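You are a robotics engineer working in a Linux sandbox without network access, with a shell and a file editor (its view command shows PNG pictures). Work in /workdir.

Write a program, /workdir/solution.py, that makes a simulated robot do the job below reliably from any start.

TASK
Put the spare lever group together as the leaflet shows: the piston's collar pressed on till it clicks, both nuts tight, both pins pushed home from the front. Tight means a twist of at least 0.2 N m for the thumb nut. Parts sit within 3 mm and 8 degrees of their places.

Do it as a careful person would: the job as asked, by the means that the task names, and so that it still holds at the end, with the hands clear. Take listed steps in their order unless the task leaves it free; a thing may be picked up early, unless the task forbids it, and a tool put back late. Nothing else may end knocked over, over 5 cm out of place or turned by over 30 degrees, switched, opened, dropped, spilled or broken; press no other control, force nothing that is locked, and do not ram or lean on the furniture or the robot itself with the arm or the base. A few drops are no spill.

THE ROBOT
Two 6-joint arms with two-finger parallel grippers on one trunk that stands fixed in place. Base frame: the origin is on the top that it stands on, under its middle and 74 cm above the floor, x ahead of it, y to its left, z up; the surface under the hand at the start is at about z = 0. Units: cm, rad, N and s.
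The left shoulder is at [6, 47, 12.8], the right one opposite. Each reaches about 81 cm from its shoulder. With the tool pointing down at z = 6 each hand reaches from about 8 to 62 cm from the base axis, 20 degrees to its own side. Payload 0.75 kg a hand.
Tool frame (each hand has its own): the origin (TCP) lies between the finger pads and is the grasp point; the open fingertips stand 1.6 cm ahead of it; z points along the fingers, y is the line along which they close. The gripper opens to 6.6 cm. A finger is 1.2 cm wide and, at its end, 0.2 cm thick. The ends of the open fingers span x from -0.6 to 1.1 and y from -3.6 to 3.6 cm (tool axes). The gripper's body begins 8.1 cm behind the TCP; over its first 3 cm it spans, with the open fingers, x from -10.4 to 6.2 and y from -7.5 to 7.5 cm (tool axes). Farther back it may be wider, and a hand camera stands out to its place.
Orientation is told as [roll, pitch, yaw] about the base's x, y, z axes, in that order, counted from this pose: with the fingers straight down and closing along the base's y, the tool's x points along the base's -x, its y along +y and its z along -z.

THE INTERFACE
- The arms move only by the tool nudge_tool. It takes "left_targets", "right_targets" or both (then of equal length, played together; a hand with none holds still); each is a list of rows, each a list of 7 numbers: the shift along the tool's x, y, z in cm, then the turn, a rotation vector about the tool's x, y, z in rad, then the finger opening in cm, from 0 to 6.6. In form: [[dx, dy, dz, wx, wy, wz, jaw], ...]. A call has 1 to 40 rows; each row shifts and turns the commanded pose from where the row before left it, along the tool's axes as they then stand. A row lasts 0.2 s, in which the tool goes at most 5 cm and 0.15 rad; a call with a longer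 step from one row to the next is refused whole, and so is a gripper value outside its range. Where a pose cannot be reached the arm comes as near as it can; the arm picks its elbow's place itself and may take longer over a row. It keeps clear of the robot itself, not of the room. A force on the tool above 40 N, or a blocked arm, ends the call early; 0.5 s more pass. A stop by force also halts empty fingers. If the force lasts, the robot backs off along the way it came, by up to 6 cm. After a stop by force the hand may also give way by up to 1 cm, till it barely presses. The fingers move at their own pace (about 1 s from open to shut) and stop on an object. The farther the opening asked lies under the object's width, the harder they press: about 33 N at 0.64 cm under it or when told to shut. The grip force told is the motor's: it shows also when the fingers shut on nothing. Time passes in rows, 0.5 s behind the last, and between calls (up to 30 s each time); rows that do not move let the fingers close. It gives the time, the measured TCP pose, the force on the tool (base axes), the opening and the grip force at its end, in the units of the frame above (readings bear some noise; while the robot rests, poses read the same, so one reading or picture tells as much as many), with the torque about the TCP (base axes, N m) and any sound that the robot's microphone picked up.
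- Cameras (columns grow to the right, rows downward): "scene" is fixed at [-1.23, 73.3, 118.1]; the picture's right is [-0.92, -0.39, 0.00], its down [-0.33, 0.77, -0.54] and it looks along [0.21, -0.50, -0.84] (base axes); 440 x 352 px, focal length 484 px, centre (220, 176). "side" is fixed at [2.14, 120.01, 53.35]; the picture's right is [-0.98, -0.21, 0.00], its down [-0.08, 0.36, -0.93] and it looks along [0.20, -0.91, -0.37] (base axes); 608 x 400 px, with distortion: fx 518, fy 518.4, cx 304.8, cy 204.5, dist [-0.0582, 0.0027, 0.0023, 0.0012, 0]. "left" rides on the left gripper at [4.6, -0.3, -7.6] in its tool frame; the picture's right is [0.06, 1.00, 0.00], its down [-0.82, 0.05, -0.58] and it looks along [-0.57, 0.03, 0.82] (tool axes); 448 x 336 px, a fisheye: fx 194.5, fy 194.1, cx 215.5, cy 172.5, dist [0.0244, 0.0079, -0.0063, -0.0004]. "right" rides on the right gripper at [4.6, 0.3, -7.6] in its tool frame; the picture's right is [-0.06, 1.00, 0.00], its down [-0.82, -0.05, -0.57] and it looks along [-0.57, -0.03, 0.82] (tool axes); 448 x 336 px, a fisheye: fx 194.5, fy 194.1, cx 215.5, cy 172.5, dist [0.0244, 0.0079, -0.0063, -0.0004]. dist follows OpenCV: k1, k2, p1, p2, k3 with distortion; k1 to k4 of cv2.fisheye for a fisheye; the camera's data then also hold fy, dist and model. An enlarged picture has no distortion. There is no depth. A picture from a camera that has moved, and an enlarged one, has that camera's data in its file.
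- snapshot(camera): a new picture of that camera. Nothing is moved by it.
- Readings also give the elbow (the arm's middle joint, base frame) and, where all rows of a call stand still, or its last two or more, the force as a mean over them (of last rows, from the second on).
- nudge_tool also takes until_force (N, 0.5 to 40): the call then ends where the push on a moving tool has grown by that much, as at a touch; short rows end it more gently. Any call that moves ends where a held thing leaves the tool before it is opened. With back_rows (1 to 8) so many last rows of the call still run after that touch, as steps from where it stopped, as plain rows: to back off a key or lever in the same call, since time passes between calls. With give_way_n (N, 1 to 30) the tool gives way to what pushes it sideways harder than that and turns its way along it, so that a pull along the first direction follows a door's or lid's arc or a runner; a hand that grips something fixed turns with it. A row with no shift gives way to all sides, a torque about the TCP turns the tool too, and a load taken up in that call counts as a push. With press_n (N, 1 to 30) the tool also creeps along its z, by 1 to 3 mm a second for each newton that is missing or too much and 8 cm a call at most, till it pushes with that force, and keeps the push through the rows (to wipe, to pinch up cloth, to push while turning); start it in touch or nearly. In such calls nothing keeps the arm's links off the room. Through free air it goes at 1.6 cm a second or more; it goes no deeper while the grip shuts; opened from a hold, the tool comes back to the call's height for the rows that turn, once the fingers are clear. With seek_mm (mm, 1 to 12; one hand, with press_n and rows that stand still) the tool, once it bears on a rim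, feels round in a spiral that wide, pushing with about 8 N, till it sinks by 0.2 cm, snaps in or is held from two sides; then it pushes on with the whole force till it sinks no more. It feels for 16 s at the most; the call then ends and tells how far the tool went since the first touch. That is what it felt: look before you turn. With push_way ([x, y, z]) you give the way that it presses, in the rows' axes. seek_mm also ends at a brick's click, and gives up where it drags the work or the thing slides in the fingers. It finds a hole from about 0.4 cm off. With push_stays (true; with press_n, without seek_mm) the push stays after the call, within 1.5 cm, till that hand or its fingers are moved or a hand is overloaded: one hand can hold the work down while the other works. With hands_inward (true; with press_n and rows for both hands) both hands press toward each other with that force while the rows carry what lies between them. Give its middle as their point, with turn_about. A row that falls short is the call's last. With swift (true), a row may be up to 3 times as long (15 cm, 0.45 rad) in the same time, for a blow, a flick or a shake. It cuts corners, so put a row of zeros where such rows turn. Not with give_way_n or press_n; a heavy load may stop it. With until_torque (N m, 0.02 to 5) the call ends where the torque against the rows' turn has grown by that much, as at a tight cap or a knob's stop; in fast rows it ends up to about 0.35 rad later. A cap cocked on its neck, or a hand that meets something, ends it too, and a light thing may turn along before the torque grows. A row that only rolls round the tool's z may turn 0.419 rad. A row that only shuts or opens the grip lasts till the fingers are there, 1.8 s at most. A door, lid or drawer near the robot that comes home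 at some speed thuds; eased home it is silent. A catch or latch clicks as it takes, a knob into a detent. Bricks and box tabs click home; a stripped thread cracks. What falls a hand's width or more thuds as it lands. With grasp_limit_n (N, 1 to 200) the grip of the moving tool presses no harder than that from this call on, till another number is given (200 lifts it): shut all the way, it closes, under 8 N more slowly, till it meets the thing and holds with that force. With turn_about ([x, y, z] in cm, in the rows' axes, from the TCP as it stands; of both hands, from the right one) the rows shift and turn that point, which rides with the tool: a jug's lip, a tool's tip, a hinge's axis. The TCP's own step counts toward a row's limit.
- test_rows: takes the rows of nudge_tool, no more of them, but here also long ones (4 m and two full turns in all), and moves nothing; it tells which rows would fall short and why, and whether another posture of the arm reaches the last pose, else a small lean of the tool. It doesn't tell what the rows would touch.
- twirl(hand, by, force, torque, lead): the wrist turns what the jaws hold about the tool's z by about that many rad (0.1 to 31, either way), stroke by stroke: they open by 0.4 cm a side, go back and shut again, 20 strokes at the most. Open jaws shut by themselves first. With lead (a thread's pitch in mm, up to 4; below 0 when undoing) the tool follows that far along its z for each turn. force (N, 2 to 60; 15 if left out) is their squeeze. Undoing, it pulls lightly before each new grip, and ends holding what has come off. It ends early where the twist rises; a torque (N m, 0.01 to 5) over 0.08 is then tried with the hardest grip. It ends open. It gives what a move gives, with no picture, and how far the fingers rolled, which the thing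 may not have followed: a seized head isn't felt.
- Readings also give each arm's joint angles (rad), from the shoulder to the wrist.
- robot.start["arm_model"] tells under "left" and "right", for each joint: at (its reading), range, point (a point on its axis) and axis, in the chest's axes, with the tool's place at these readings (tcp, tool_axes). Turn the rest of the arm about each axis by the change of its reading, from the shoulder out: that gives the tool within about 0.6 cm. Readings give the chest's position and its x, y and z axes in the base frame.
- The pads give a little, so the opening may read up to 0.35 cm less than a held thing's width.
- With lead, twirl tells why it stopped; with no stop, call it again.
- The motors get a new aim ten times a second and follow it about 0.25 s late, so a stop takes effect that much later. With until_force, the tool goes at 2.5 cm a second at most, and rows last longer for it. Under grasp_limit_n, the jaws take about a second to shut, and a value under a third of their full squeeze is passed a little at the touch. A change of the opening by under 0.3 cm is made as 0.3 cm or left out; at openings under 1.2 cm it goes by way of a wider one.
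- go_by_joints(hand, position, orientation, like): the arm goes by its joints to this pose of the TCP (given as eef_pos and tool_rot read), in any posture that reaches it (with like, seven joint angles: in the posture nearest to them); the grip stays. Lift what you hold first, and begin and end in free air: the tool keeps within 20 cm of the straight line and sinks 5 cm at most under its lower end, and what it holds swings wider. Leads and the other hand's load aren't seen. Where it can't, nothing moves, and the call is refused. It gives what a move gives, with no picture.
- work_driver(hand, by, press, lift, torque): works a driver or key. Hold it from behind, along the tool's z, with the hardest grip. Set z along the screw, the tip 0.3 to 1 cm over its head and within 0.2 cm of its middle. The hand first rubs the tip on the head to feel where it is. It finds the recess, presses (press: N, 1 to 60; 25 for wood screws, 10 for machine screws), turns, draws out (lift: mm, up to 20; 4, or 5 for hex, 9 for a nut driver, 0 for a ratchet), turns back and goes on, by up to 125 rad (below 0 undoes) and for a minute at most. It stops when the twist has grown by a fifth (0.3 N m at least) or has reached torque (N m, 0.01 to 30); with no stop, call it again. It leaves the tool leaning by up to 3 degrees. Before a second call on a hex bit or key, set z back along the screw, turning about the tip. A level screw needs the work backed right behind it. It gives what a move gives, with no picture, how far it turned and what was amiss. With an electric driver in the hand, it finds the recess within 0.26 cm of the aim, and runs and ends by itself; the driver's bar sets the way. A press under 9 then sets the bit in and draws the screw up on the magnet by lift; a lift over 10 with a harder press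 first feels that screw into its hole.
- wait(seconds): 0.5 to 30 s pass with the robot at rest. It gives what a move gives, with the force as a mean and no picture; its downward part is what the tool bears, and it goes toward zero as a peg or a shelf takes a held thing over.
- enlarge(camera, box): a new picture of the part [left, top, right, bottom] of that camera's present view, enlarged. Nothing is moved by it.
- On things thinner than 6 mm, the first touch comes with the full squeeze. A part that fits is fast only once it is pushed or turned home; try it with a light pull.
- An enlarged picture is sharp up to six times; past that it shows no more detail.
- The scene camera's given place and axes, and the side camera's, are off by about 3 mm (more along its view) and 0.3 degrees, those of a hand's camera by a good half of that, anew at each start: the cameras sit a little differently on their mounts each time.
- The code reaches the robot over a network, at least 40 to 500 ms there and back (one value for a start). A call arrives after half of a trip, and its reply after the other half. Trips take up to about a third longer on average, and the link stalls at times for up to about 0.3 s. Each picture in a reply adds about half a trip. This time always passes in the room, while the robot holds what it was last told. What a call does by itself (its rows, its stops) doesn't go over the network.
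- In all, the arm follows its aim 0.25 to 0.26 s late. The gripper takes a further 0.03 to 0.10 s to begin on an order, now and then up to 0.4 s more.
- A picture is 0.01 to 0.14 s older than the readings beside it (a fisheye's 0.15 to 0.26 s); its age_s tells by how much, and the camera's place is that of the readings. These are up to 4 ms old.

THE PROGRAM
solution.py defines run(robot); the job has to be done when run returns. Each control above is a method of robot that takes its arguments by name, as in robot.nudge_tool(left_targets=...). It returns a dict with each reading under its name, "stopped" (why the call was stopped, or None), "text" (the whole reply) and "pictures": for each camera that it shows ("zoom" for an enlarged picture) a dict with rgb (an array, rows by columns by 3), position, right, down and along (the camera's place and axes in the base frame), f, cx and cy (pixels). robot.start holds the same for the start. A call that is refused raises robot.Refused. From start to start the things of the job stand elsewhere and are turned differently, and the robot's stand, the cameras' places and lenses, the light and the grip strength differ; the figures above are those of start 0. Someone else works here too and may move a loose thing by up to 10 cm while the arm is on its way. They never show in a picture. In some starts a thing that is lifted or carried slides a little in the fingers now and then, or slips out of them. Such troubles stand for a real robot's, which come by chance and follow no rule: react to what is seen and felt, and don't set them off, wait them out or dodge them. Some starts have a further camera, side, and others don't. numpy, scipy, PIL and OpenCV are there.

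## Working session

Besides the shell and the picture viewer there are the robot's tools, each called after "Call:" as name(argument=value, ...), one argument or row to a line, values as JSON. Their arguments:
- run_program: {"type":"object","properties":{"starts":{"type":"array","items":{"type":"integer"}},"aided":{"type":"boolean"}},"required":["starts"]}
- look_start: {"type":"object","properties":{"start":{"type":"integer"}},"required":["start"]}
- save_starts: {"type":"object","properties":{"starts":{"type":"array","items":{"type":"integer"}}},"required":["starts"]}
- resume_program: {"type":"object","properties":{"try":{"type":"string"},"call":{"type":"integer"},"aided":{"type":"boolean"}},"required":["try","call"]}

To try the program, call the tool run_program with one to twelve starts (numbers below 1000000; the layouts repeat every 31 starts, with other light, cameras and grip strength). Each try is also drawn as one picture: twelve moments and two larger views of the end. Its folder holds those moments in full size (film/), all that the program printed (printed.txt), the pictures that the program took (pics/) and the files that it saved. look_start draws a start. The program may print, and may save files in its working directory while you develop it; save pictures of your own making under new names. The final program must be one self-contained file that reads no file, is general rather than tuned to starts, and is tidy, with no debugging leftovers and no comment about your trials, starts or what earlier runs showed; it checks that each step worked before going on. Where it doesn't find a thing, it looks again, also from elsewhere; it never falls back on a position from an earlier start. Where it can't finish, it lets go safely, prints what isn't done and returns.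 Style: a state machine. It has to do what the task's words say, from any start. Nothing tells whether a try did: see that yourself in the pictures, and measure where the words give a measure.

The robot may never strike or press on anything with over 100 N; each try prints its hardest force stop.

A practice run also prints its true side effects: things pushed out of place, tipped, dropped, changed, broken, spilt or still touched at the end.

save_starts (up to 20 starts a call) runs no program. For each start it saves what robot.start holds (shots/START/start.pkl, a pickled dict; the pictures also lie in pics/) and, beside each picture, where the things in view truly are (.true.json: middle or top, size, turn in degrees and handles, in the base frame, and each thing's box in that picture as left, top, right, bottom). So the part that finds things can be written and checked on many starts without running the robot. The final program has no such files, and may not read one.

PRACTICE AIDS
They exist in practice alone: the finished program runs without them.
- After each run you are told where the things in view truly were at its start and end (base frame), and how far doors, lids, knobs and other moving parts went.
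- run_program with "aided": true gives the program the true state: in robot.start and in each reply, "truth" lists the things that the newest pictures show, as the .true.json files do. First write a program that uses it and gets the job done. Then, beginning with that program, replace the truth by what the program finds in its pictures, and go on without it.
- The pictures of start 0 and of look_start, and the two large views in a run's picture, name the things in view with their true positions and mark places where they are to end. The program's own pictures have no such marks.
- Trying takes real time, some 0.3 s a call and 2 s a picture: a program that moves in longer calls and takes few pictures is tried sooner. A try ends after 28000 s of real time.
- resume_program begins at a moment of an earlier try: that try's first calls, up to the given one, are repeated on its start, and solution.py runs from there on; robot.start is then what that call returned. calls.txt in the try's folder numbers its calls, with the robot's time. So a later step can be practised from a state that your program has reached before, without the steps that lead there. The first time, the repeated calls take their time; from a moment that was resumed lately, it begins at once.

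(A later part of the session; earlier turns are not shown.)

```bash
cd /workdir; cat > solution.py <<'EOF'
import numpy as np
from PIL import Image
def run(robot):
    def z(cam, box, name):
        r = robot.enlarge(camera=cam, box=box)
        p = r['pictures']['zoom']
        print(name, p['rgb'].shape, {k:v for k,v in p.items() if k!='rgb'})
        print(r['text'])
        Image.fromarray(p['rgb']).save(name+'.png')
    z('scene',[30,20,175,200],'leaf_scene')
    z('side',[93,100,235,250],'leaf_side')
    z('left',[80,170,310,336],'leaf_left')
    z('left',[90,170,200,260],'leaf_left_a')
    z('left',[190,170,300,260],'leaf_left_b')
    z('left',[90,240,200,330],'leaf_left_c')
    z('left',[190,240,300,330],'leaf_left_d')
    z('scene',[200,65,290,140],'board_scene')
    z('side',[250,150,350,260],'head_side')
    z('right',[150,0,330,160],'board_right')
EOF
python3 - <<'EOF'
import json,pickle,glob
for i in range(31):
    things={}
    for f in glob.glob(f'shots/{i}/pics/*.true.json'):
        for t in json.load(open(f))['things']:
            things[(t['name'],tuple(t['centre']))]=t
    s=pickle.load(open(f'shots/{i}/start.pkl','rb'))
    print(i, list(s['pictures']), s['left_eef_pos'], s['right_eef_pos'], s['chest position'], s['pictures']['scene']['position'])
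    print('    ', '; '.join(f"{k[0]} {k[1][:2]} {t['yaw']:.0f}" for k,t in things.items()))
EOF
```

```text
0 ['scene', 'right', 'left', 'side'] [34.83, 6.87, 24.17] [32.29, -26.55, 29.37] [-0.01, -0.0, 12.8] [ -1.23  73.3  118.1 ]
     spare group head (27.0, 6.0) 89; cylinder liner (47.2, 15.1) 58; piston (42.8, 34.7) -104; piston seal (23.0, 31.2) -112; piston seal (28.5, 39.6) -136; spacer ring (39.2, 6.1) 13; cylinder cover (29.2, -18.7) -63; hand lever (42.4, -19.5) -63; cross pin (36.0, -26.0) -63; cross pin (38.2, -30.4) -63; piston collar (34.5, 25.3) -52; thumb nut (26.9, -29.9) -63; thumb nut (31.8, -35.2) 98; parts board (34.3, -23.4) -63; lever group leaflet (64.3, 2.2) -91; mill crank (41.6, 49.2) -90
1 ['scene', 'right', 'left', 'side'] [34.48, 8.24, 24.24] [30.9, -17.32, 24.32] [0.0, -0.01, 12.79] [-17.64  83.47 111.29]
     spare group head (23.4, 8.9) -102; cylinder liner (47.9, 23.4) -120; piston (44.1, 35.9) -99; piston seal (35.8, 41.3) -61; piston seal (41.5, 12.2) -153; spacer ring (25.0, 39.7) 92; cylinder cover (36.4, -17.5) -124; hand lever (42.3, -29.4) -124; cross pin (33.5, -27.0) -124; cross pin (30.7, -31.1) -124; piston collar (37.1, 26.4) -92; thumb nut (25.6, -21.1) -124; thumb nut (20.6, -26.3) 165; parts board (34.8, -24.3) -124; lever group leaflet (64.2, 3.4) -90; mill crank (41.6, 49.2) -90
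2 ['scene', 'right', 'left', 'side'] [34.66, 7.49, 24.13] [32.86, -25.95, 28.46] [0.0, -0.01, 12.81] [-17.62  64.38 117.57]
     spare group head (32.9, 3.6) -80; cylinder liner (21.7, 38.0) -173; piston (49.1, 34.1) -100; piston seal (36.0, 32.9) 53; piston seal (14.2, 13.0) 42; spacer ring (47.2, 20.2) -112; cylinder cover (24.7, -17.2) -91; hand lever (36.1, -23.9) -91; cross pin (27.5, -26.7) -91; cross pin (27.4, -31.7) -91; piston collar (39.5, 22.7) -121; thumb nut (17.3, -24.8) 13; thumb nut (17.5, -32.1) -91; parts board (27.1, -23.7) -91; lever group leaflet (64.5, 4.0) -89; mill crank (41.6, 49.2) -90
3 ['scene', 'right', 'left', 'side'] [39.59, 46.96, 20.42] [26.86, -32.15, 36.6] [0.01, 0.03, 12.8] [-17.11 -37.48  98.69]
     spare group head (36.1, -8.2) -179; cylinder liner (37.7, 19.5) 19; piston (47.3, 18.3) -106; piston seal (18.4, 26.0) -177; piston seal (25.3, 3.7) -72; spacer ring (45.9, 10.0) -158; cylinder cover (27.8, -27.5) -93; hand lever (39.0, -34.7) -93; cross pin (30.2, -37.1) -93; cross pin (30.0, -42.1) -93; piston collar (38.9, 2.8) -80; thumb nut (20.4, -36.2) -93; thumb nut (19.3, -43.9) -27; crank nut (41.6, 43.4) -90; mill hopper (41.6, 43.4) -90; mill crank (41.6, 39.2) -90
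4 ['scene', 'right', 'left', 'side'] [34.48, 8.27, 24.03] [32.27, -26.64, 24.31] [0.01, 0.01, 12.8] [-20.47 -41.66  82.44]
     spare group head (30.5, 7.2) -99; cylinder liner (44.3, 16.4) -71; piston (49.2, 34.8) -64; piston seal (23.7, 31.1) 146; piston seal (17.0, 0.6) -157; spacer ring (45.0, 5.6) 44; cylinder cover (27.8, -16.8) -109; hand lever (36.5, -26.8) -109; cross pin (27.4, -26.8) -109; cross pin (25.8, -31.5) -109; piston collar (32.0, 26.3) 108; thumb nut (18.2, -23.1) -109; thumb nut (16.3, -28.8) -109; parts board (28.0, -23.8) -109; lever group leaflet (62.7, -1.2) -91; mill crank (41.6, 49.2) -90
5 ['scene', 'right', 'left', 'side'] [39.64, 46.94, 28.26] [33.31, -39.69, 28.65] [0.01, 0.01, 12.81] [-13.4   55.68  91.56]
     spare group head (36.8, -7.1) 12; cylinder liner (37.6, 12.2) 84; piston (43.6, 23.6) -108; piston seal (21.6, 22.0) 66; piston seal (13.9, 1.3) -15; spacer ring (30.5, 26.8) 137; cylinder cover (35.6, -24.0) -95; hand lever (46.5, -31.5) -95; cross pin (37.7, -33.7) -95; cross pin (37.3, -38.7) -95; piston collar (25.7, 14.2) -96; thumb nut (26.0, -31.9) 175; thumb nut (27.4, -38.4) -95; crank nut (41.6, 43.4) -90; mill crank (41.6, 39.2) -90; mill hopper (41.6, 43.4) -90
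6 ['scene', 'right', 'left', 'side'] [39.7, 47.04, 27.41] [38.63, -40.36, 27.82] [-0.01, -0.01, 12.81] [-2.85 53.85 95.42]
     spare group head (23.3, -0.9) -154; cylinder liner (38.3, 18.1) 11; piston (42.7, 27.5) -118; piston seal (15.1, 18.6) 135; piston seal (41.1, -0.8) 45; spacer ring (25.9, 31.8) 49; cylinder cover (22.0, -18.7) -96; hand lever (32.8, -26.4) -96; cross pin (23.9, -28.4) -96; cross pin (23.4, -33.4) -96; piston collar (25.2, 15.9) -120; thumb nut (14.2, -26.9) -96; thumb nut (13.6, -32.9) -96; crank nut (36.6, 48.4) -90; mill crank (36.6, 44.2) -90; mill hopper (36.6, 48.4) -90
7 ['scene', 'right', 'left', 'side'] [39.58, 47.09, 23.92] [33.16, -36.24, 24.45] [0.01, 0.0, 12.8] [-8.4  45.09 94.77]
     spare group head (38.2, -10.4) -2; cylinder liner (20.1, -7.7) 103; piston (47.6, 24.2) -82; piston seal (35.2, 18.1) 108; piston seal (36.8, 26.3) 78; spacer ring (24.6, 9.3) -165; cylinder cover (36.3, -29.2) -90; hand lever (47.8, -35.7) -90; cross pin (39.2, -38.7) -90; cross pin (39.3, -43.7) -90; piston collar (38.1, 4.8) -103; thumb nut (29.0, -36.3) -150; thumb nut (29.7, -46.2) 47; crank nut (41.6, 43.4) -90; mill crank (41.6, 39.2) -90; mill hopper (41.6, 43.4) -90
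8 ['scene', 'right', 'left', 'side'] [39.57, 47.12, 20.43] [29.15, -36.87, 34.69] [0.0, 0.0, 12.81] [-1.85 48.74 99.03]
     spare group head (31.2, -7.7) -160; cylinder liner (23.8, 7.9) -17; piston (44.5, 10.3) 38; piston seal (27.3, 19.5) -98; piston seal (23.2, 28.7) -137; spacer ring (45.8, 28.9) 135; cylinder cover (31.4, -28.0) -94; hand lever (42.4, -35.3) -94; cross pin (33.7, -37.6) -94; cross pin (33.3, -42.6) -94; piston collar (32.5, 12.3) -111; thumb nut (23.8, -36.5) -94; thumb nut (23.4, -42.5) -94; crank nut (41.6, 43.4) -90; mill hopper (41.6, 43.4) -90; mill crank (41.6, 39.2) -90
9 ['scene', 'right', 'left', 'side'] [39.69, 47.07, 29.66] [34.42, -47.83, 30.26] [0.01, -0.0, 12.8] [-28.66  64.58 120.36]
     spare group head (32.7, -6.7) -84; cylinder liner (19.4, 9.4) 123; piston (39.7, 23.3) -118; piston seal (19.2, -1.9) -154; piston seal (10.3, 25.7) -172; spacer ring (48.1, -1.4) 65; cylinder cover (30.1, -25.4) -89; hand lever (41.7, -31.7) -89; cross pin (33.2, -34.8) -89; cross pin (33.3, -39.8) -89; piston collar (37.6, 8.9) -92; thumb nut (23.3, -34.5) -89; thumb nut (23.4, -40.5) -89; crank nut (41.6, 43.4) -90; mill crank (41.6, 39.2) -90; mill hopper (41.6, 43.4) -90
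10 ['scene', 'right', 'left', 'side'] [34.2, 9.24, 24.15] [34.6, -23.55, 24.32] [-0.01, 0.02, 12.8] [-27.74 -50.85  82.06]
     spare group head (36.3, 4.2) -90; cylinder liner (44.6, 23.1) 109; piston (44.7, 34.3) -83; piston seal (13.1, 35.5) -31; piston seal (23.8, 10.5) -175; spacer ring (22.0, 21.5) 154; cylinder cover (30.3, -17.8) -111; hand lever (38.6, -28.2) -111; cross pin (29.5, -27.7) -111; cross pin (27.7, -32.4) -111; piston collar (33.5, 23.2) -76; thumb nut (20.5, -23.6) -111; thumb nut (18.8, -30.2) -149; parts board (30.2, -24.8) -111; lever group leaflet (64.0, 4.4) -90; mill crank (41.6, 49.2) -90
11 ['scene', 'right', 'left', 'side'] [34.06, 9.88, 24.14] [27.58, -22.25, 31.15] [-0.02, 0.01, 12.81] [61.57 42.2  89.66]
     spare group head (36.6, 6.1) -93; cylinder liner (23.1, 9.8) 133; piston (47.5, 33.5) -79; piston seal (17.4, 31.2) -158; piston seal (37.0, 33.2) 134; spacer ring (49.0, 16.5) 136; cylinder cover (31.5, -17.6) -121; hand lever (37.9, -29.2) -121; cross pin (29.1, -27.2) -121; cross pin (26.5, -31.5) -121; piston collar (27.3, 26.7) -60; thumb nut (20.9, -21.7) -121; thumb nut (17.2, -28.3) -85; parts board (30.3, -24.5) -121; lever group leaflet (64.1, 1.7) -89; mill crank (41.6, 49.2) -90
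12 ['scene', 'right', 'left', 'side'] [26.86, 11.01, 28.83] [29.77, -19.16, 27.49] [0.01, -0.0, 12.8] [ 58.75 -46.76  82.65]
     spare group head (39.3, 6.4) -74; cylinder liner (29.6, 23.5) 173; piston (46.1, 31.8) -139; piston seal (29.0, 37.8) 118; piston seal (9.7, 15.1) 73; spacer ring (24.2, 12.1) -131; cylinder cover (28.6, -12.9) -91; hand lever (40.0, -19.7) -91; cross pin (31.4, -22.5) -91; cross pin (31.3, -27.5) -91; piston collar (40.7, 24.3) -97; thumb nut (20.0, -21.4) 146; thumb nut (21.4, -27.8) -91; parts board (31.0, -19.5) -91; mill crank (41.6, 49.2) -90; lever group leaflet (62.0, 0.5) -85
13 ['scene', 'right', 'left', 'side'] [30.01, 47.05, 32.19] [26.84, -23.2, 32.63] [-0.0, -0.01, 12.8] [-10.84  93.31 101.95]
     spare group head (40.4, -1.2) -140; cylinder liner (20.6, 3.1) -56; piston (47.5, 25.6) -84; piston seal (38.3, 35.8) -99; piston seal (23.2, 31.4) 175; spacer ring (46.4, 17.0) 76; cylinder cover (24.3, -21.4) -95; hand lever (35.2, -28.9) -95; cross pin (26.4, -31.1) -95; cross pin (26.0, -36.0) -95; piston collar (35.0, 19.5) 141; thumb nut (16.6, -29.8) -95; thumb nut (16.1, -35.8) -95; crank nut (41.6, 48.4) -90; mill crank (41.6, 44.2) -90; mill hopper (41.6, 48.4) -90
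14 ['scene', 'right', 'left', 'side'] [39.6, 46.94, 20.51] [32.35, -49.08, 33.09] [0.01, 0.0, 12.81] [-19.42  66.97 124.33]
     spare group head (26.9, -8.4) 7; cylinder liner (41.6, 5.4) -69; piston (34.1, 23.3) -94; piston seal (14.0, 16.2) 80; piston seal (36.1, 15.5) 126; spacer ring (46.5, -4.4) -24; cylinder cover (27.6, -29.9) -68; hand lever (40.7, -31.7) -68; cross pin (33.9, -37.6) -68; cross pin (35.8, -42.2) -68; piston collar (45.0, 15.2) -96; thumb nut (23.8, -39.6) 154; thumb nut (26.8, -46.5) -68; crank nut (41.6, 43.4) -90; mill hopper (41.6, 43.4) -90; mill crank (41.6, 39.2) -90
15 ['scene', 'right', 'left', 'side'] [28.93, 2.77, 24.04] [29.13, -30.13, 30.96] [0.01, 0.01, 12.8] [62.65 34.11 89.17]
     spare group head (35.7, -1.4) -88; cylinder liner (27.9, 24.9) -58; piston (45.2, 23.5) 54; piston seal (45.0, 14.8) -47; piston seal (45.8, -7.1) 91; spacer ring (30.4, 16.0) -74; cylinder cover (34.5, -23.1) -92; hand lever (45.7, -30.1) -92; cross pin (36.9, -32.7) -92; cross pin (36.7, -37.7) -92; piston collar (46.7, 4.3) -103; thumb nut (27.1, -31.8) -92; thumb nut (26.0, -39.6) -146; parts board (36.7, -29.7) -92; mill crank (41.6, 39.2) -90; lever group leaflet (62.4, -10.1) -90
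16 ['scene', 'right', 'left', 'side'] [28.95, 1.74, 24.09] [35.09, -22.81, 24.25] [0.02, -0.02, 12.81] [47.4  76.5  65.01]
     spare group head (35.6, 6.4) -90; cylinder liner (36.7, 22.9) 1; piston (34.5, 36.6) -33; piston seal (23.4, 14.6) 15; piston seal (47.1, -5.9) -91; spacer ring (20.8, 31.1) -153; cylinder cover (32.2, -17.2) -88; hand lever (43.9, -23.4) -88; cross pin (35.4, -26.6) -88; cross pin (35.6, -31.6) -88; piston collar (49.3, 21.4) -111; thumb nut (25.5, -26.5) -88; thumb nut (25.7, -32.5) -88; parts board (34.9, -23.7) -88; lever group leaflet (64.7, 3.1) -89
17 ['scene', 'right', 'left', 'side'] [30.03, 46.98, 32.58] [30.07, -42.46, 33.93] [0.01, -0.01, 12.79] [-26.02 -47.91  88.55]
     spare group head (22.6, 3.9) 92; cylinder liner (41.3, 14.6) -15; piston (43.5, 29.8) -131; piston seal (4.6, 12.2) 91; piston seal (12.6, 32.6) -155; spacer ring (22.5, 19.1) -83; cylinder cover (21.5, -19.0) -87; hand lever (33.4, -24.9) -87; cross pin (24.9, -28.3) -87; cross pin (25.2, -33.3) -87; piston collar (30.6, 21.3) -120; thumb nut (15.0, -28.4) -87; thumb nut (15.6, -36.2) 148; crank nut (36.6, 48.4) -90; mill crank (36.6, 44.2) -90; mill hopper (36.6, 48.4) -90
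18 ['scene', 'right', 'left', 'side'] [28.97, 2.69, 24.22] [27.41, -22.48, 31.98] [-0.01, -0.01, 12.8] [-40.52  96.69 130.83]
     spare group head (34.0, 3.6) -93; cylinder liner (34.1, 33.2) -118; piston (48.2, 30.7) -7; piston seal (45.3, 11.5) 52; piston seal (20.4, 4.4) -68; spacer ring (29.9, 20.1) 87; cylinder cover (29.0, -17.2) -108; hand lever (37.9, -27.0) -108; cross pin (28.8, -27.2) -108; cross pin (27.3, -31.9) -108; piston collar (39.3, 25.0) -79; thumb nut (19.6, -23.7) -108; thumb nut (17.8, -29.4) -108; parts board (29.4, -24.2) -108; lever group leaflet (64.9, 2.9) -90
19 ['scene', 'right', 'left', 'side'] [39.7, 47.01, 29.37] [31.48, -27.57, 29.86] [0.01, -0.0, 12.81] [-11.06  91.63 103.25]
     spare group head (32.6, 8.1) -89; cylinder liner (39.1, 29.5) 66; piston (34.9, 39.9) -82; piston seal (21.1, 0.0) -142; piston seal (15.8, 31.0) 113; spacer ring (25.7, 38.6) -10; cylinder cover (26.7, -21.2) -60; hand lever (39.9, -21.2) -60; cross pin (33.9, -28.0) -60; cross pin (36.3, -32.4) -60; piston collar (29.4, 27.4) -112; thumb nut (25.0, -32.5) -60; thumb nut (28.0, -37.7) -60; mill crank (41.6, 49.2) -90; crank nut (41.6, 53.4) -90; mill hopper (41.6, 53.4) -90
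20 ['scene', 'right', 'left', 'side'] [28.97, 1.09, 24.16] [33.03, -25.76, 24.4] [0.01, -0.02, 12.78] [-21.24  61.21 113.37]
     spare group head (21.5, 3.7) -75; cylinder liner (32.3, 29.1) -88; piston (47.3, 26.7) -85; piston seal (46.4, 9.0) 91; piston seal (41.4, -2.0) -14; spacer ring (16.1, 26.2) 98; cylinder cover (32.5, -18.1) -89; hand lever (44.1, -24.5) -89; cross pin (35.5, -27.5) -89; cross pin (35.6, -32.5) -89; piston collar (38.5, 10.5) -89; thumb nut (25.6, -27.2) -89; thumb nut (25.7, -33.2) -89; parts board (35.1, -24.5) -89; lever group leaflet (63.9, -3.4) -91
21 ['scene', 'right', 'left', 'side'] [34.94, 6.0, 24.05] [34.41, -23.8, 24.3] [-0.0, -0.01, 12.8] [-24.76  95.07  98.27]
     spare group head (23.9, 7.0) -67; cylinder liner (40.7, 23.8) -110; piston (46.0, 35.6) -65; piston seal (7.5, 21.0) 35; piston seal (33.8, 33.7) 7; spacer ring (38.4, 15.4) -96; cylinder cover (34.0, -15.7) -84; hand lever (46.1, -20.9) -84; cross pin (37.9, -24.8) -84; cross pin (38.5, -29.8) -84; piston collar (32.3, 26.8) -108; thumb nut (28.0, -25.4) -84; thumb nut (28.7, -31.4) -84; parts board (37.2, -21.9) -84; lever group leaflet (64.6, 1.6) -90; mill crank (41.6, 49.2) -90
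22 ['scene', 'right', 'left', 'side'] [28.98, 2.16, 24.17] [28.57, -20.89, 28.36] [-0.0, 0.01, 12.79] [-22.    65.28  72.09]
     spare group head (31.3, 3.5) -77; cylinder liner (25.8, 39.2) 75; piston (45.8, 25.6) 4; piston seal (17.2, 14.6) -129; piston seal (44.2, 14.6) 74; spacer ring (26.0, 22.6) 24; cylinder cover (31.1, -16.1) -86; hand lever (43.1, -21.9) -86; cross pin (34.7, -25.4) -86; cross pin (35.1, -30.4) -86; piston collar (35.9, 29.3) -67; thumb nut (24.8, -25.6) -86; thumb nut (25.2, -31.6) -86; parts board (34.1, -22.4) -86; lever group leaflet (62.5, 1.2) -89
23 ['scene', 'right', 'left', 'side'] [39.7, 46.97, 29.75] [32.98, -38.14, 30.26] [0.01, -0.01, 12.79] [-4.18 55.12 91.03]
     spare group head (35.9, -0.7) -84; cylinder liner (49.5, -5.7) -84; piston (45.9, 28.4) -107; piston seal (28.1, 30.2) -98; piston seal (19.8, 4.3) 119; spacer ring (48.8, 4.2) -83; cylinder cover (29.5, -24.6) -104; hand lever (39.0, -33.8) -104; cross pin (29.9, -34.5) -104; cross pin (28.7, -39.3) -104; piston collar (33.4, 18.5) -104; thumb nut (22.4, -30.8) -18; thumb nut (19.0, -37.4) -104; crank nut (41.6, 43.4) -90; mill crank (41.6, 39.2) -90; mill hopper (41.6, 43.4) -90
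24 ['scene', 'right', 'left', 'side'] [39.51, 46.98, 20.47] [27.75, -35.6, 36.98] [-0.0, 0.01, 12.79] [-11.4   38.25  96.31]
     spare group head (34.7, -3.8) -90; cylinder liner (46.8, -2.1) -135; piston (48.5, 20.4) -105; piston seal (46.8, 7.7) -82; piston seal (19.0, -8.4) -43; spacer ring (30.5, 23.7) 90; cylinder cover (29.0, -24.4) -95; hand lever (39.8, -32.1) -95; cross pin (31.0, -34.2) -95; cross pin (30.5, -39.2) -95; piston collar (40.6, 18.2) -119; thumb nut (21.2, -32.7) -95; thumb nut (20.6, -38.7) -95; crank nut (41.6, 43.4) -90; mill hopper (41.6, 43.4) -90; mill crank (41.6, 39.2) -90
25 ['scene', 'right', 'left', 'side'] [39.62, 47.03, 27.9] [34.76, -37.04, 28.41] [-0.01, 0.01, 12.81] [-16.9   52.64  85.78]
     spare group head (46.1, 2.4) 91; cylinder liner (30.1, -3.8) 19; piston (45.8, 25.0) -109; piston seal (23.2, 25.9) 177; piston seal (20.9, 3.6) 124; spacer ring (43.3, 17.8) 10; cylinder cover (24.6, -28.6) -60; hand lever (37.8, -28.6) -60; cross pin (31.8, -35.4) -60; cross pin (34.3, -39.7) -60; piston collar (34.4, 13.0) 103; thumb nut (23.0, -39.9) -60; thumb nut (26.0, -45.1) -60; crank nut (41.6, 43.4) -90; mill crank (41.6, 39.2) -90; mill hopper (41.6, 43.4) -90
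26 ['scene', 'right', 'left', 'side'] [29.04, 1.52, 24.47] [33.24, -39.92, 29.05] [0.01, 0.01, 12.8] [-37.01  51.86  66.03]
     spare group head (30.5, 3.4) -97; cylinder liner (40.3, 21.3) -108; piston (43.4, 34.2) 19; piston seal (14.7, 12.0) 95; piston seal (13.2, 26.6) -2; spacer ring (26.4, 35.5) -110; cylinder cover (27.0, -18.6) -90; hand lever (38.5, -25.2) -90; cross pin (29.9, -28.1) -90; cross pin (29.9, -33.1) -90; piston collar (24.8, 23.4) -59; thumb nut (20.0, -27.6) -90; thumb nut (20.0, -33.6) -90; parts board (29.5, -25.1) -90; lever group leaflet (56.8, 1.5) -89
27 ['scene', 'right', 'left', 'side'] [34.78, 6.98, 24.12] [33.58, -25.02, 24.41] [-0.01, -0.02, 12.8] [ 54.63 104.5   84.81]
     spare group head (27.1, -0.5) 177; cylinder liner (41.5, 16.3) 63; piston (42.5, 25.5) -111; piston seal (23.5, 39.1) -142; piston seal (16.3, 16.6) -166; spacer ring (30.7, 26.1) 108; cylinder cover (25.3, -17.4) -88; hand lever (37.0, -23.6) -88; cross pin (28.4, -26.8) -88; cross pin (28.6, -31.8) -88; piston collar (30.9, 12.6) 46; thumb nut (19.6, -25.1) 177; thumb nut (20.0, -34.3) -102; parts board (28.0, -23.8) -88; lever group leaflet (59.2, 3.4) -90; mill crank (36.6, 49.2) -90
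28 ['scene', 'right', 'left', 'side'] [39.61, 47.06, 20.5] [26.93, -32.0, 35.17] [-0.01, -0.01, 12.82] [-10.07  48.97  93.43]
     spare group head (24.3, -4.6) 2; cylinder liner (12.3, 10.4) 110; piston (43.8, 22.2) -31; piston seal (19.8, 20.1) 170; piston seal (25.1, 10.8) -3; spacer ring (40.8, -4.0) 131; cylinder cover (22.7, -19.9) -89; hand lever (34.3, -26.3) -89; cross pin (25.8, -29.4) -89; cross pin (25.9, -34.4) -89; piston collar (31.7, 21.1) 137; thumb nut (15.9, -29.1) -89; thumb nut (16.0, -35.1) -89; crank nut (36.6, 48.4) -90; mill crank (36.6, 44.2) -90; mill hopper (36.6, 48.4) -90
29 ['scene', 'right', 'left', 'side'] [39.6, 46.94, 20.47] [28.4, -37.64, 37.4] [0.02, -0.0, 12.8] [-14.43  58.24  89.99]
     spare group head (31.1, 1.1) -90; cylinder liner (43.3, 20.6) 120; piston (33.7, 29.7) -71; piston seal (15.8, 3.6) -114; piston seal (13.1, -5.2) -141; spacer ring (42.7, -3.2) -97; cylinder cover (28.0, -21.6) -99; hand lever (38.4, -29.9) -99; cross pin (29.4, -31.4) -99; cross pin (28.6, -36.4) -99; piston collar (24.7, 19.6) -86; thumb nut (20.8, -27.9) 59; thumb nut (18.8, -35.3) -99; crank nut (36.6, 48.4) -90; mill crank (36.6, 44.2) -90; mill hopper (36.6, 48.4) -90
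30 ['scene', 'right', 'left', 'side'] [30.53, 17.98, 24.37] [33.38, -11.79, 24.24] [0.02, -0.01, 12.8] [-22.39  70.68 117.9 ]
     spare group head (14.6, 24.3) 166; cylinder liner (36.7, 29.6) 112; piston (45.2, 30.8) -100; piston seal (22.2, 39.5) -91; piston seal (10.8, 1.2) -136; spacer ring (33.1, 13.0) 45; cylinder cover (28.0, -16.3) -84; hand lever (40.2, -21.6) -84; cross pin (32.0, -25.4) -84; cross pin (32.5, -30.4) -84; piston collar (41.0, 12.9) -118; thumb nut (22.1, -26.0) -84; thumb nut (22.7, -32.0) -84; parts board (31.2, -22.5) -84; mill crank (36.6, 49.2) -90; lever group leaflet (59.3, 3.6) -90
```

Call:
run_program(
  starts=[0],
)

```text
start 0: the program ran to its end; ended at 3 s after 10 calls; force stops 0; side effects: none; picture: runs/003_start0/film.png
truly, at the start (base frame, cm): spare group head middle [27.0, 6.0, 7.9], turned 89.0 degrees; cylinder liner middle [47.2, 15.1, 3.2], turned 58.0 degrees; piston middle [42.8, 34.7, 6.4], turned -104.0 degrees; piston seal middle [23.0, 31.2, 0.4], turned -112.0 degrees; piston seal middle [28.5, 39.6, 0.4], turned -136.0 degrees; spacer ring middle [39.2, 6.1, 0.4], turned 13.0 degrees; cylinder cover middle [29.2, -18.7, 2.3], turned -63.0 degrees; hand lever middle [42.4, -19.5, 3.9], turned -63.0 degrees; cross pin middle [36.0, -26.0, 3.4], turned -63.0 degrees; cross pin middle [38.2, -30.4, 3.4], turned -63.0 degrees; piston collar middle [34.5, 25.3, 0.8], turned -52.0 degrees; thumb nut middle [26.9, -29.9, 1.6], turned -63.0 degrees; thumb nut middle [31.8, -35.2, 1.6], turned 98.0 degrees; parts board middle [34.3, -23.4, 2.4], turned -63.0 degrees; lever group leaflet middle [64.3, 2.2, 13.3], turned -91.0 degrees; mill crank middle [41.6, 49.2, 16.3], turned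 -90.0 degrees
truly, at the end (base frame, cm): spare group head middle [27.0, 6.0, 7.9], turned 89.0 degrees; cylinder liner middle [47.2, 15.1, 3.2], turned 58.0 degrees; piston middle [42.8, 34.7, 6.4], turned -104.0 degrees; piston seal middle [23.0, 31.2, 0.4], turned -112.0 degrees; piston seal middle [28.5, 39.6, 0.4], turned -136.0 degrees; spacer ring middle [39.2, 6.1, 0.4], turned 13.0 degrees; cylinder cover middle [29.2, -18.7, 2.3], turned -63.0 degrees; hand lever middle [42.4, -19.5, 3.9], turned -63.0 degrees; cross pin middle [36.0, -26.0, 3.4], turned -63.0 degrees; cross pin middle [38.2, -30.4, 3.4], turned -63.0 degrees; piston collar middle [34.5, 25.3, 0.8], turned -52.0 degrees; thumb nut middle [26.9, -29.9, 1.6], turned -63.0 degrees; thumb nut middle [31.8, -35.2, 1.6], turned 98.0 degrees; parts board middle [34.3, -23.4, 2.4], turned -63.0 degrees; lever group leaflet middle [64.3, 2.2, 13.3], turned -91.0 degrees; mill crank middle [41.6, 49.2, 16.3], turned -90.0 degrees
 'cx': 675.9, 'cy': 277.2, 'age_s': 0.054}
2.61 times; it has an f, cx and cy of its own
leaf_left (448, 448, 3) {'position': array([30.33,  6.49, 31.77]), 'right': array([-0.0561,  0.9984,  0.0088]), 'down': array([0.821 , 0.0412, 0.5695]), 'along': array([ 0.5682,  0.0392, -0.822 ]), 'f': 242.8, 'cx': 278.2, 'cy': 57.5, 'age_s': 0.236}
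1.25 times; it has an f, cx and cy of its own
leaf_left_a (448, 448, 3) {'position': array([30.33,  6.49, 31.77]), 'right': array([-0.0561,  0.9984,  0.0088]), 'down': array([0.821 , 0.0412, 0.5695]), 'along': array([ 0.5682,  0.0392, -0.822 ]), 'f': 620.4, 'cx': 497.5, 'cy': 54.6, 'age_s': 0.24}
3.19 times; it has an f, cx and cy of its own
leaf_left_b (448, 448, 3) {'position': array([30.33,  6.49, 31.76]), 'right': array([-0.0561,  0.9984,  0.0089]), 'down': array([0.8209, 0.0412, 0.5695]), 'along': array([ 0.5682,  0.0392, -0.822 ]), 'f': 704.1, 'cx': 99.0, 'cy': 47.8, 'age_s': 0.244}
3.62 times; it has an f, cx and cy of its own
leaf_left_c (448, 448, 3) {'position': array([30.33,  6.49, 31.76]), 'right': array([-0.0561,  0.9984,  0.0089]), 'down': array([0.8209, 0.0412, 0.5695]), 'along': array([ 0.5682,  0.0392, -0.822 ]), 'f': 492.6, 'cx': 488.6, 'cy': -172.5, 'age_s': 0.235}
2.53 times; it has an f, cx and cy of its own
leaf_left_d (448, 448, 3) {'position': array([30.33,  6.49, 31.76]), 'right': array([-0.0561,  0.9984,  0.0089]), 'down': array([0.8209, 0.0411, 0.5695]), 'along': array([ 0.5682,  0.0392, -0.822 ]), 'f': 587.3, 'cx': 97.7, 'cy': -209.7, 'age_s': 0.229}
3.02 times; it has an f, cx and cy of its own
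board_scene (352, 440, 3) {'position': array([ -1.23,  73.3 , 118.1 ]), 'right': array([-0.9208, -0.3901,  0.    ]), 'down': array([-0.3276,  0.7732, -0.543 ]), 'along': array([ 0.2118, -0.4999, -0.8398]), 'f': 2269.5, 'cx': 102.7, 'cy': 521.0, 'age_s': 0.037}
4.69 times; it has an f, cx and cy of its own
head_side (397, 608, 3) {'position': array([  2.14, 120.01,  53.35]), 'right': array([-0.9771, -0.2127,  0.    ]), 'down': array([-0.0782,  0.3594, -0.9299]), 'along': array([ 0.1978, -0.9086, -0.3678]), 'f': 1866.3, 'cx': 321.3, 'cy': 196.8, 'age_s': 0.033}
3.60 times; it has an f, cx and cy of its own
board_right (448, 448, 3) {'position': array([ 27.68, -26.32,  37.  ]), 'right': array([ 0.0571,  0.9983, -0.0077]), 'down': array([ 0.8209, -0.0425,  0.5694]), 'along': array([ 0.5681, -0.0389, -0.8221]), 'f': 317.6, 'cx': 150.4, 'cy': 458.5, 'age_s': 0.17}
1.63 times; it has an f, cx and cy of its own
```

```bash
cd /workdir; ls -R runs/003_start0; cat runs/003_start0/calls.txt; cd runs/003_start0; python3 -c "
from PIL import Image
for n in ['leaf_scene','leaf_side','leaf_left']:
    im=Image.open(n+'.png'); im=im.resize((im.width*2,im.height*2),Image.LANCZOS)
    if 'left' in n: im=im.rotate(180)
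    im.save('/tmp/'+n+'.png')
ims=[Image.open(f'leaf_left_{c}.png').rotate(180) for c in 'dcba']
o=Image.new('RGB',(896,896))
for i,im in enumerate(ims): o.paste(im,((i%2)*448,(i//2)*448))
o.resize((1344,1344),Image.LANCZOS).save('/tmp/leaf4.png')
"
```

```text
runs/003_start0:
board_right.png
board_scene.png
calls.txt
film
film.png
head_side.png
leaf_left.png
leaf_left_a.png
leaf_left_b.png
leaf_left_c.png
leaf_left_d.png
leaf_scene.png
leaf_side.png
pics
printed.txt
solution.py

runs/003_start0/film:
00_0s.png
01_0s.png
02_0s.png
03_0s.png
04_0s.png
05_0s.png
06_3s.png
07_3s.png
08_3s.png
09_3s.png
10_3s.png
11_3s.png

runs/003_start0/pics:
000_left.json
000_left.png
000_right.json
000_right.png
000_scene.json
000_scene.png
000_side.json
000_side.png
001_zoom.json
001_zoom.png
002_zoom.json
002_zoom.png
003_zoom.json
003_zoom.png
004_zoom.json
004_zoom.png
005_zoom.json
005_zoom.png
006_zoom.json
006_zoom.png
007_zoom.json
007_zoom.png
008_zoom.json
008_zoom.png
009_zoom.json
009_zoom.png
010_zoom.json
010_zoom.png
1 0.1 s enlarge
2 0.3 s enlarge
3 0.6 s enlarge
4 0.9 s enlarge
5 1.1 s enlarge
6 1.4 s enlarge
7 1.7 s enlarge
8 2.0 s enlarge
9 2.2 s enlarge
10 2.6 s enlarge
```

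View /tmp/leaf4.png

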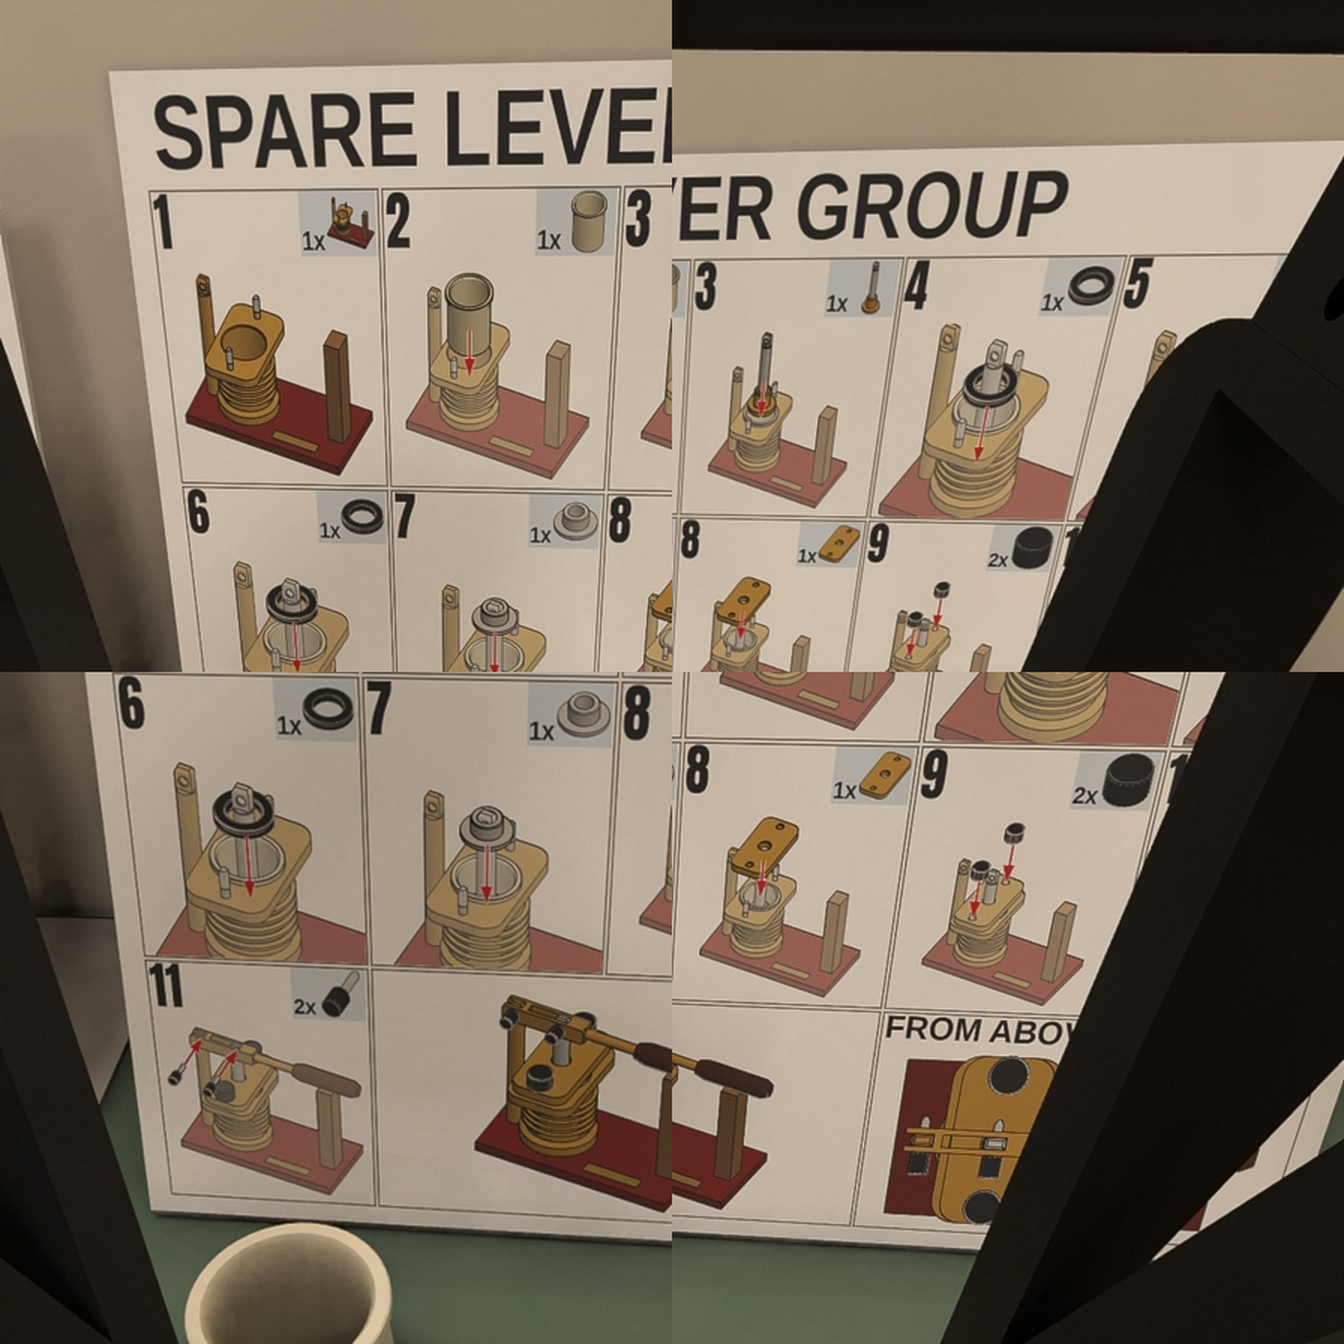

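View /tmp/leaf_side.png

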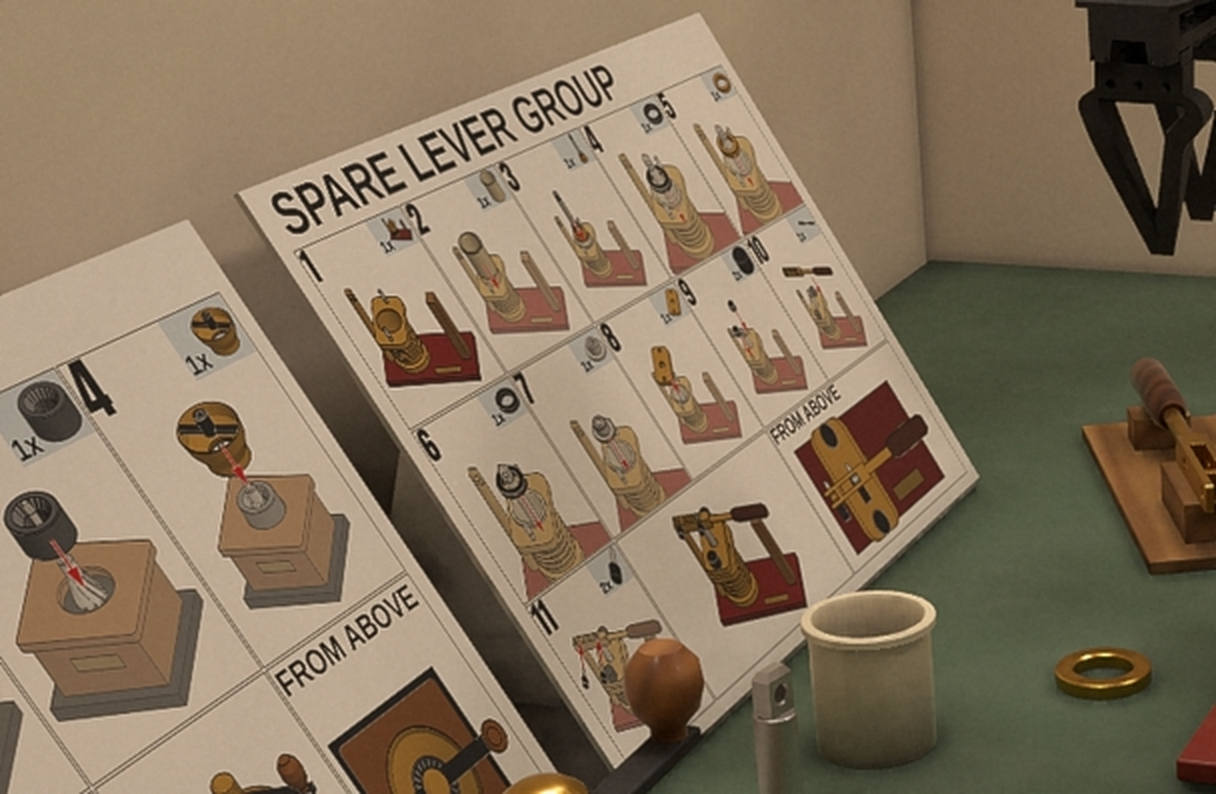

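View /workdir/runs/003_start0/board_right.png

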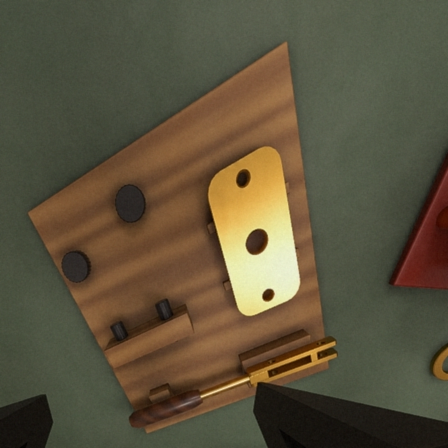

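View /workdir/runs/003_start0/film.png

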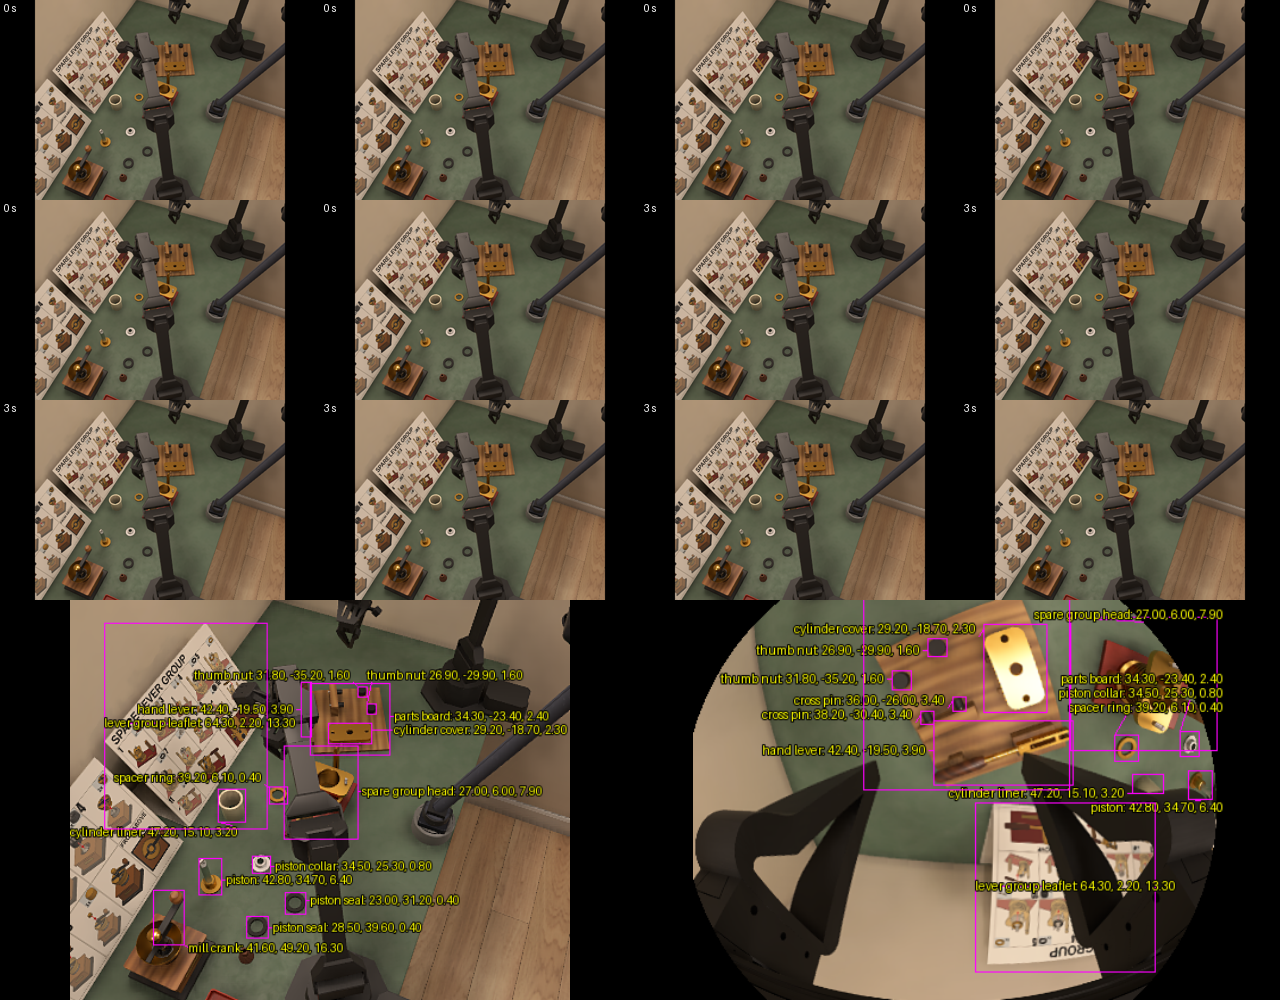

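```bash
cd /workdir; python3 - <<'EOF'
import pickle
from PIL import Image, ImageDraw
for k in range(3):
    o=Image.new('RGB',(440*4,352*3))
    for j in range(12):
        i=k*12+j
        if i>30: break
        s=pickle.load(open(f'shots/{i}/start.pkl','rb'))
        im=Image.fromarray(s['pictures']['scene']['rgb'])
        ImageDraw.Draw(im).text((5,5),str(i),fill=(255,255,0))
        o.paste(im,((j%4)*440,(j//4)*352))
    o.save(f'/tmp/scenes{k}.png')
EOF
```

```text
(no output)
```

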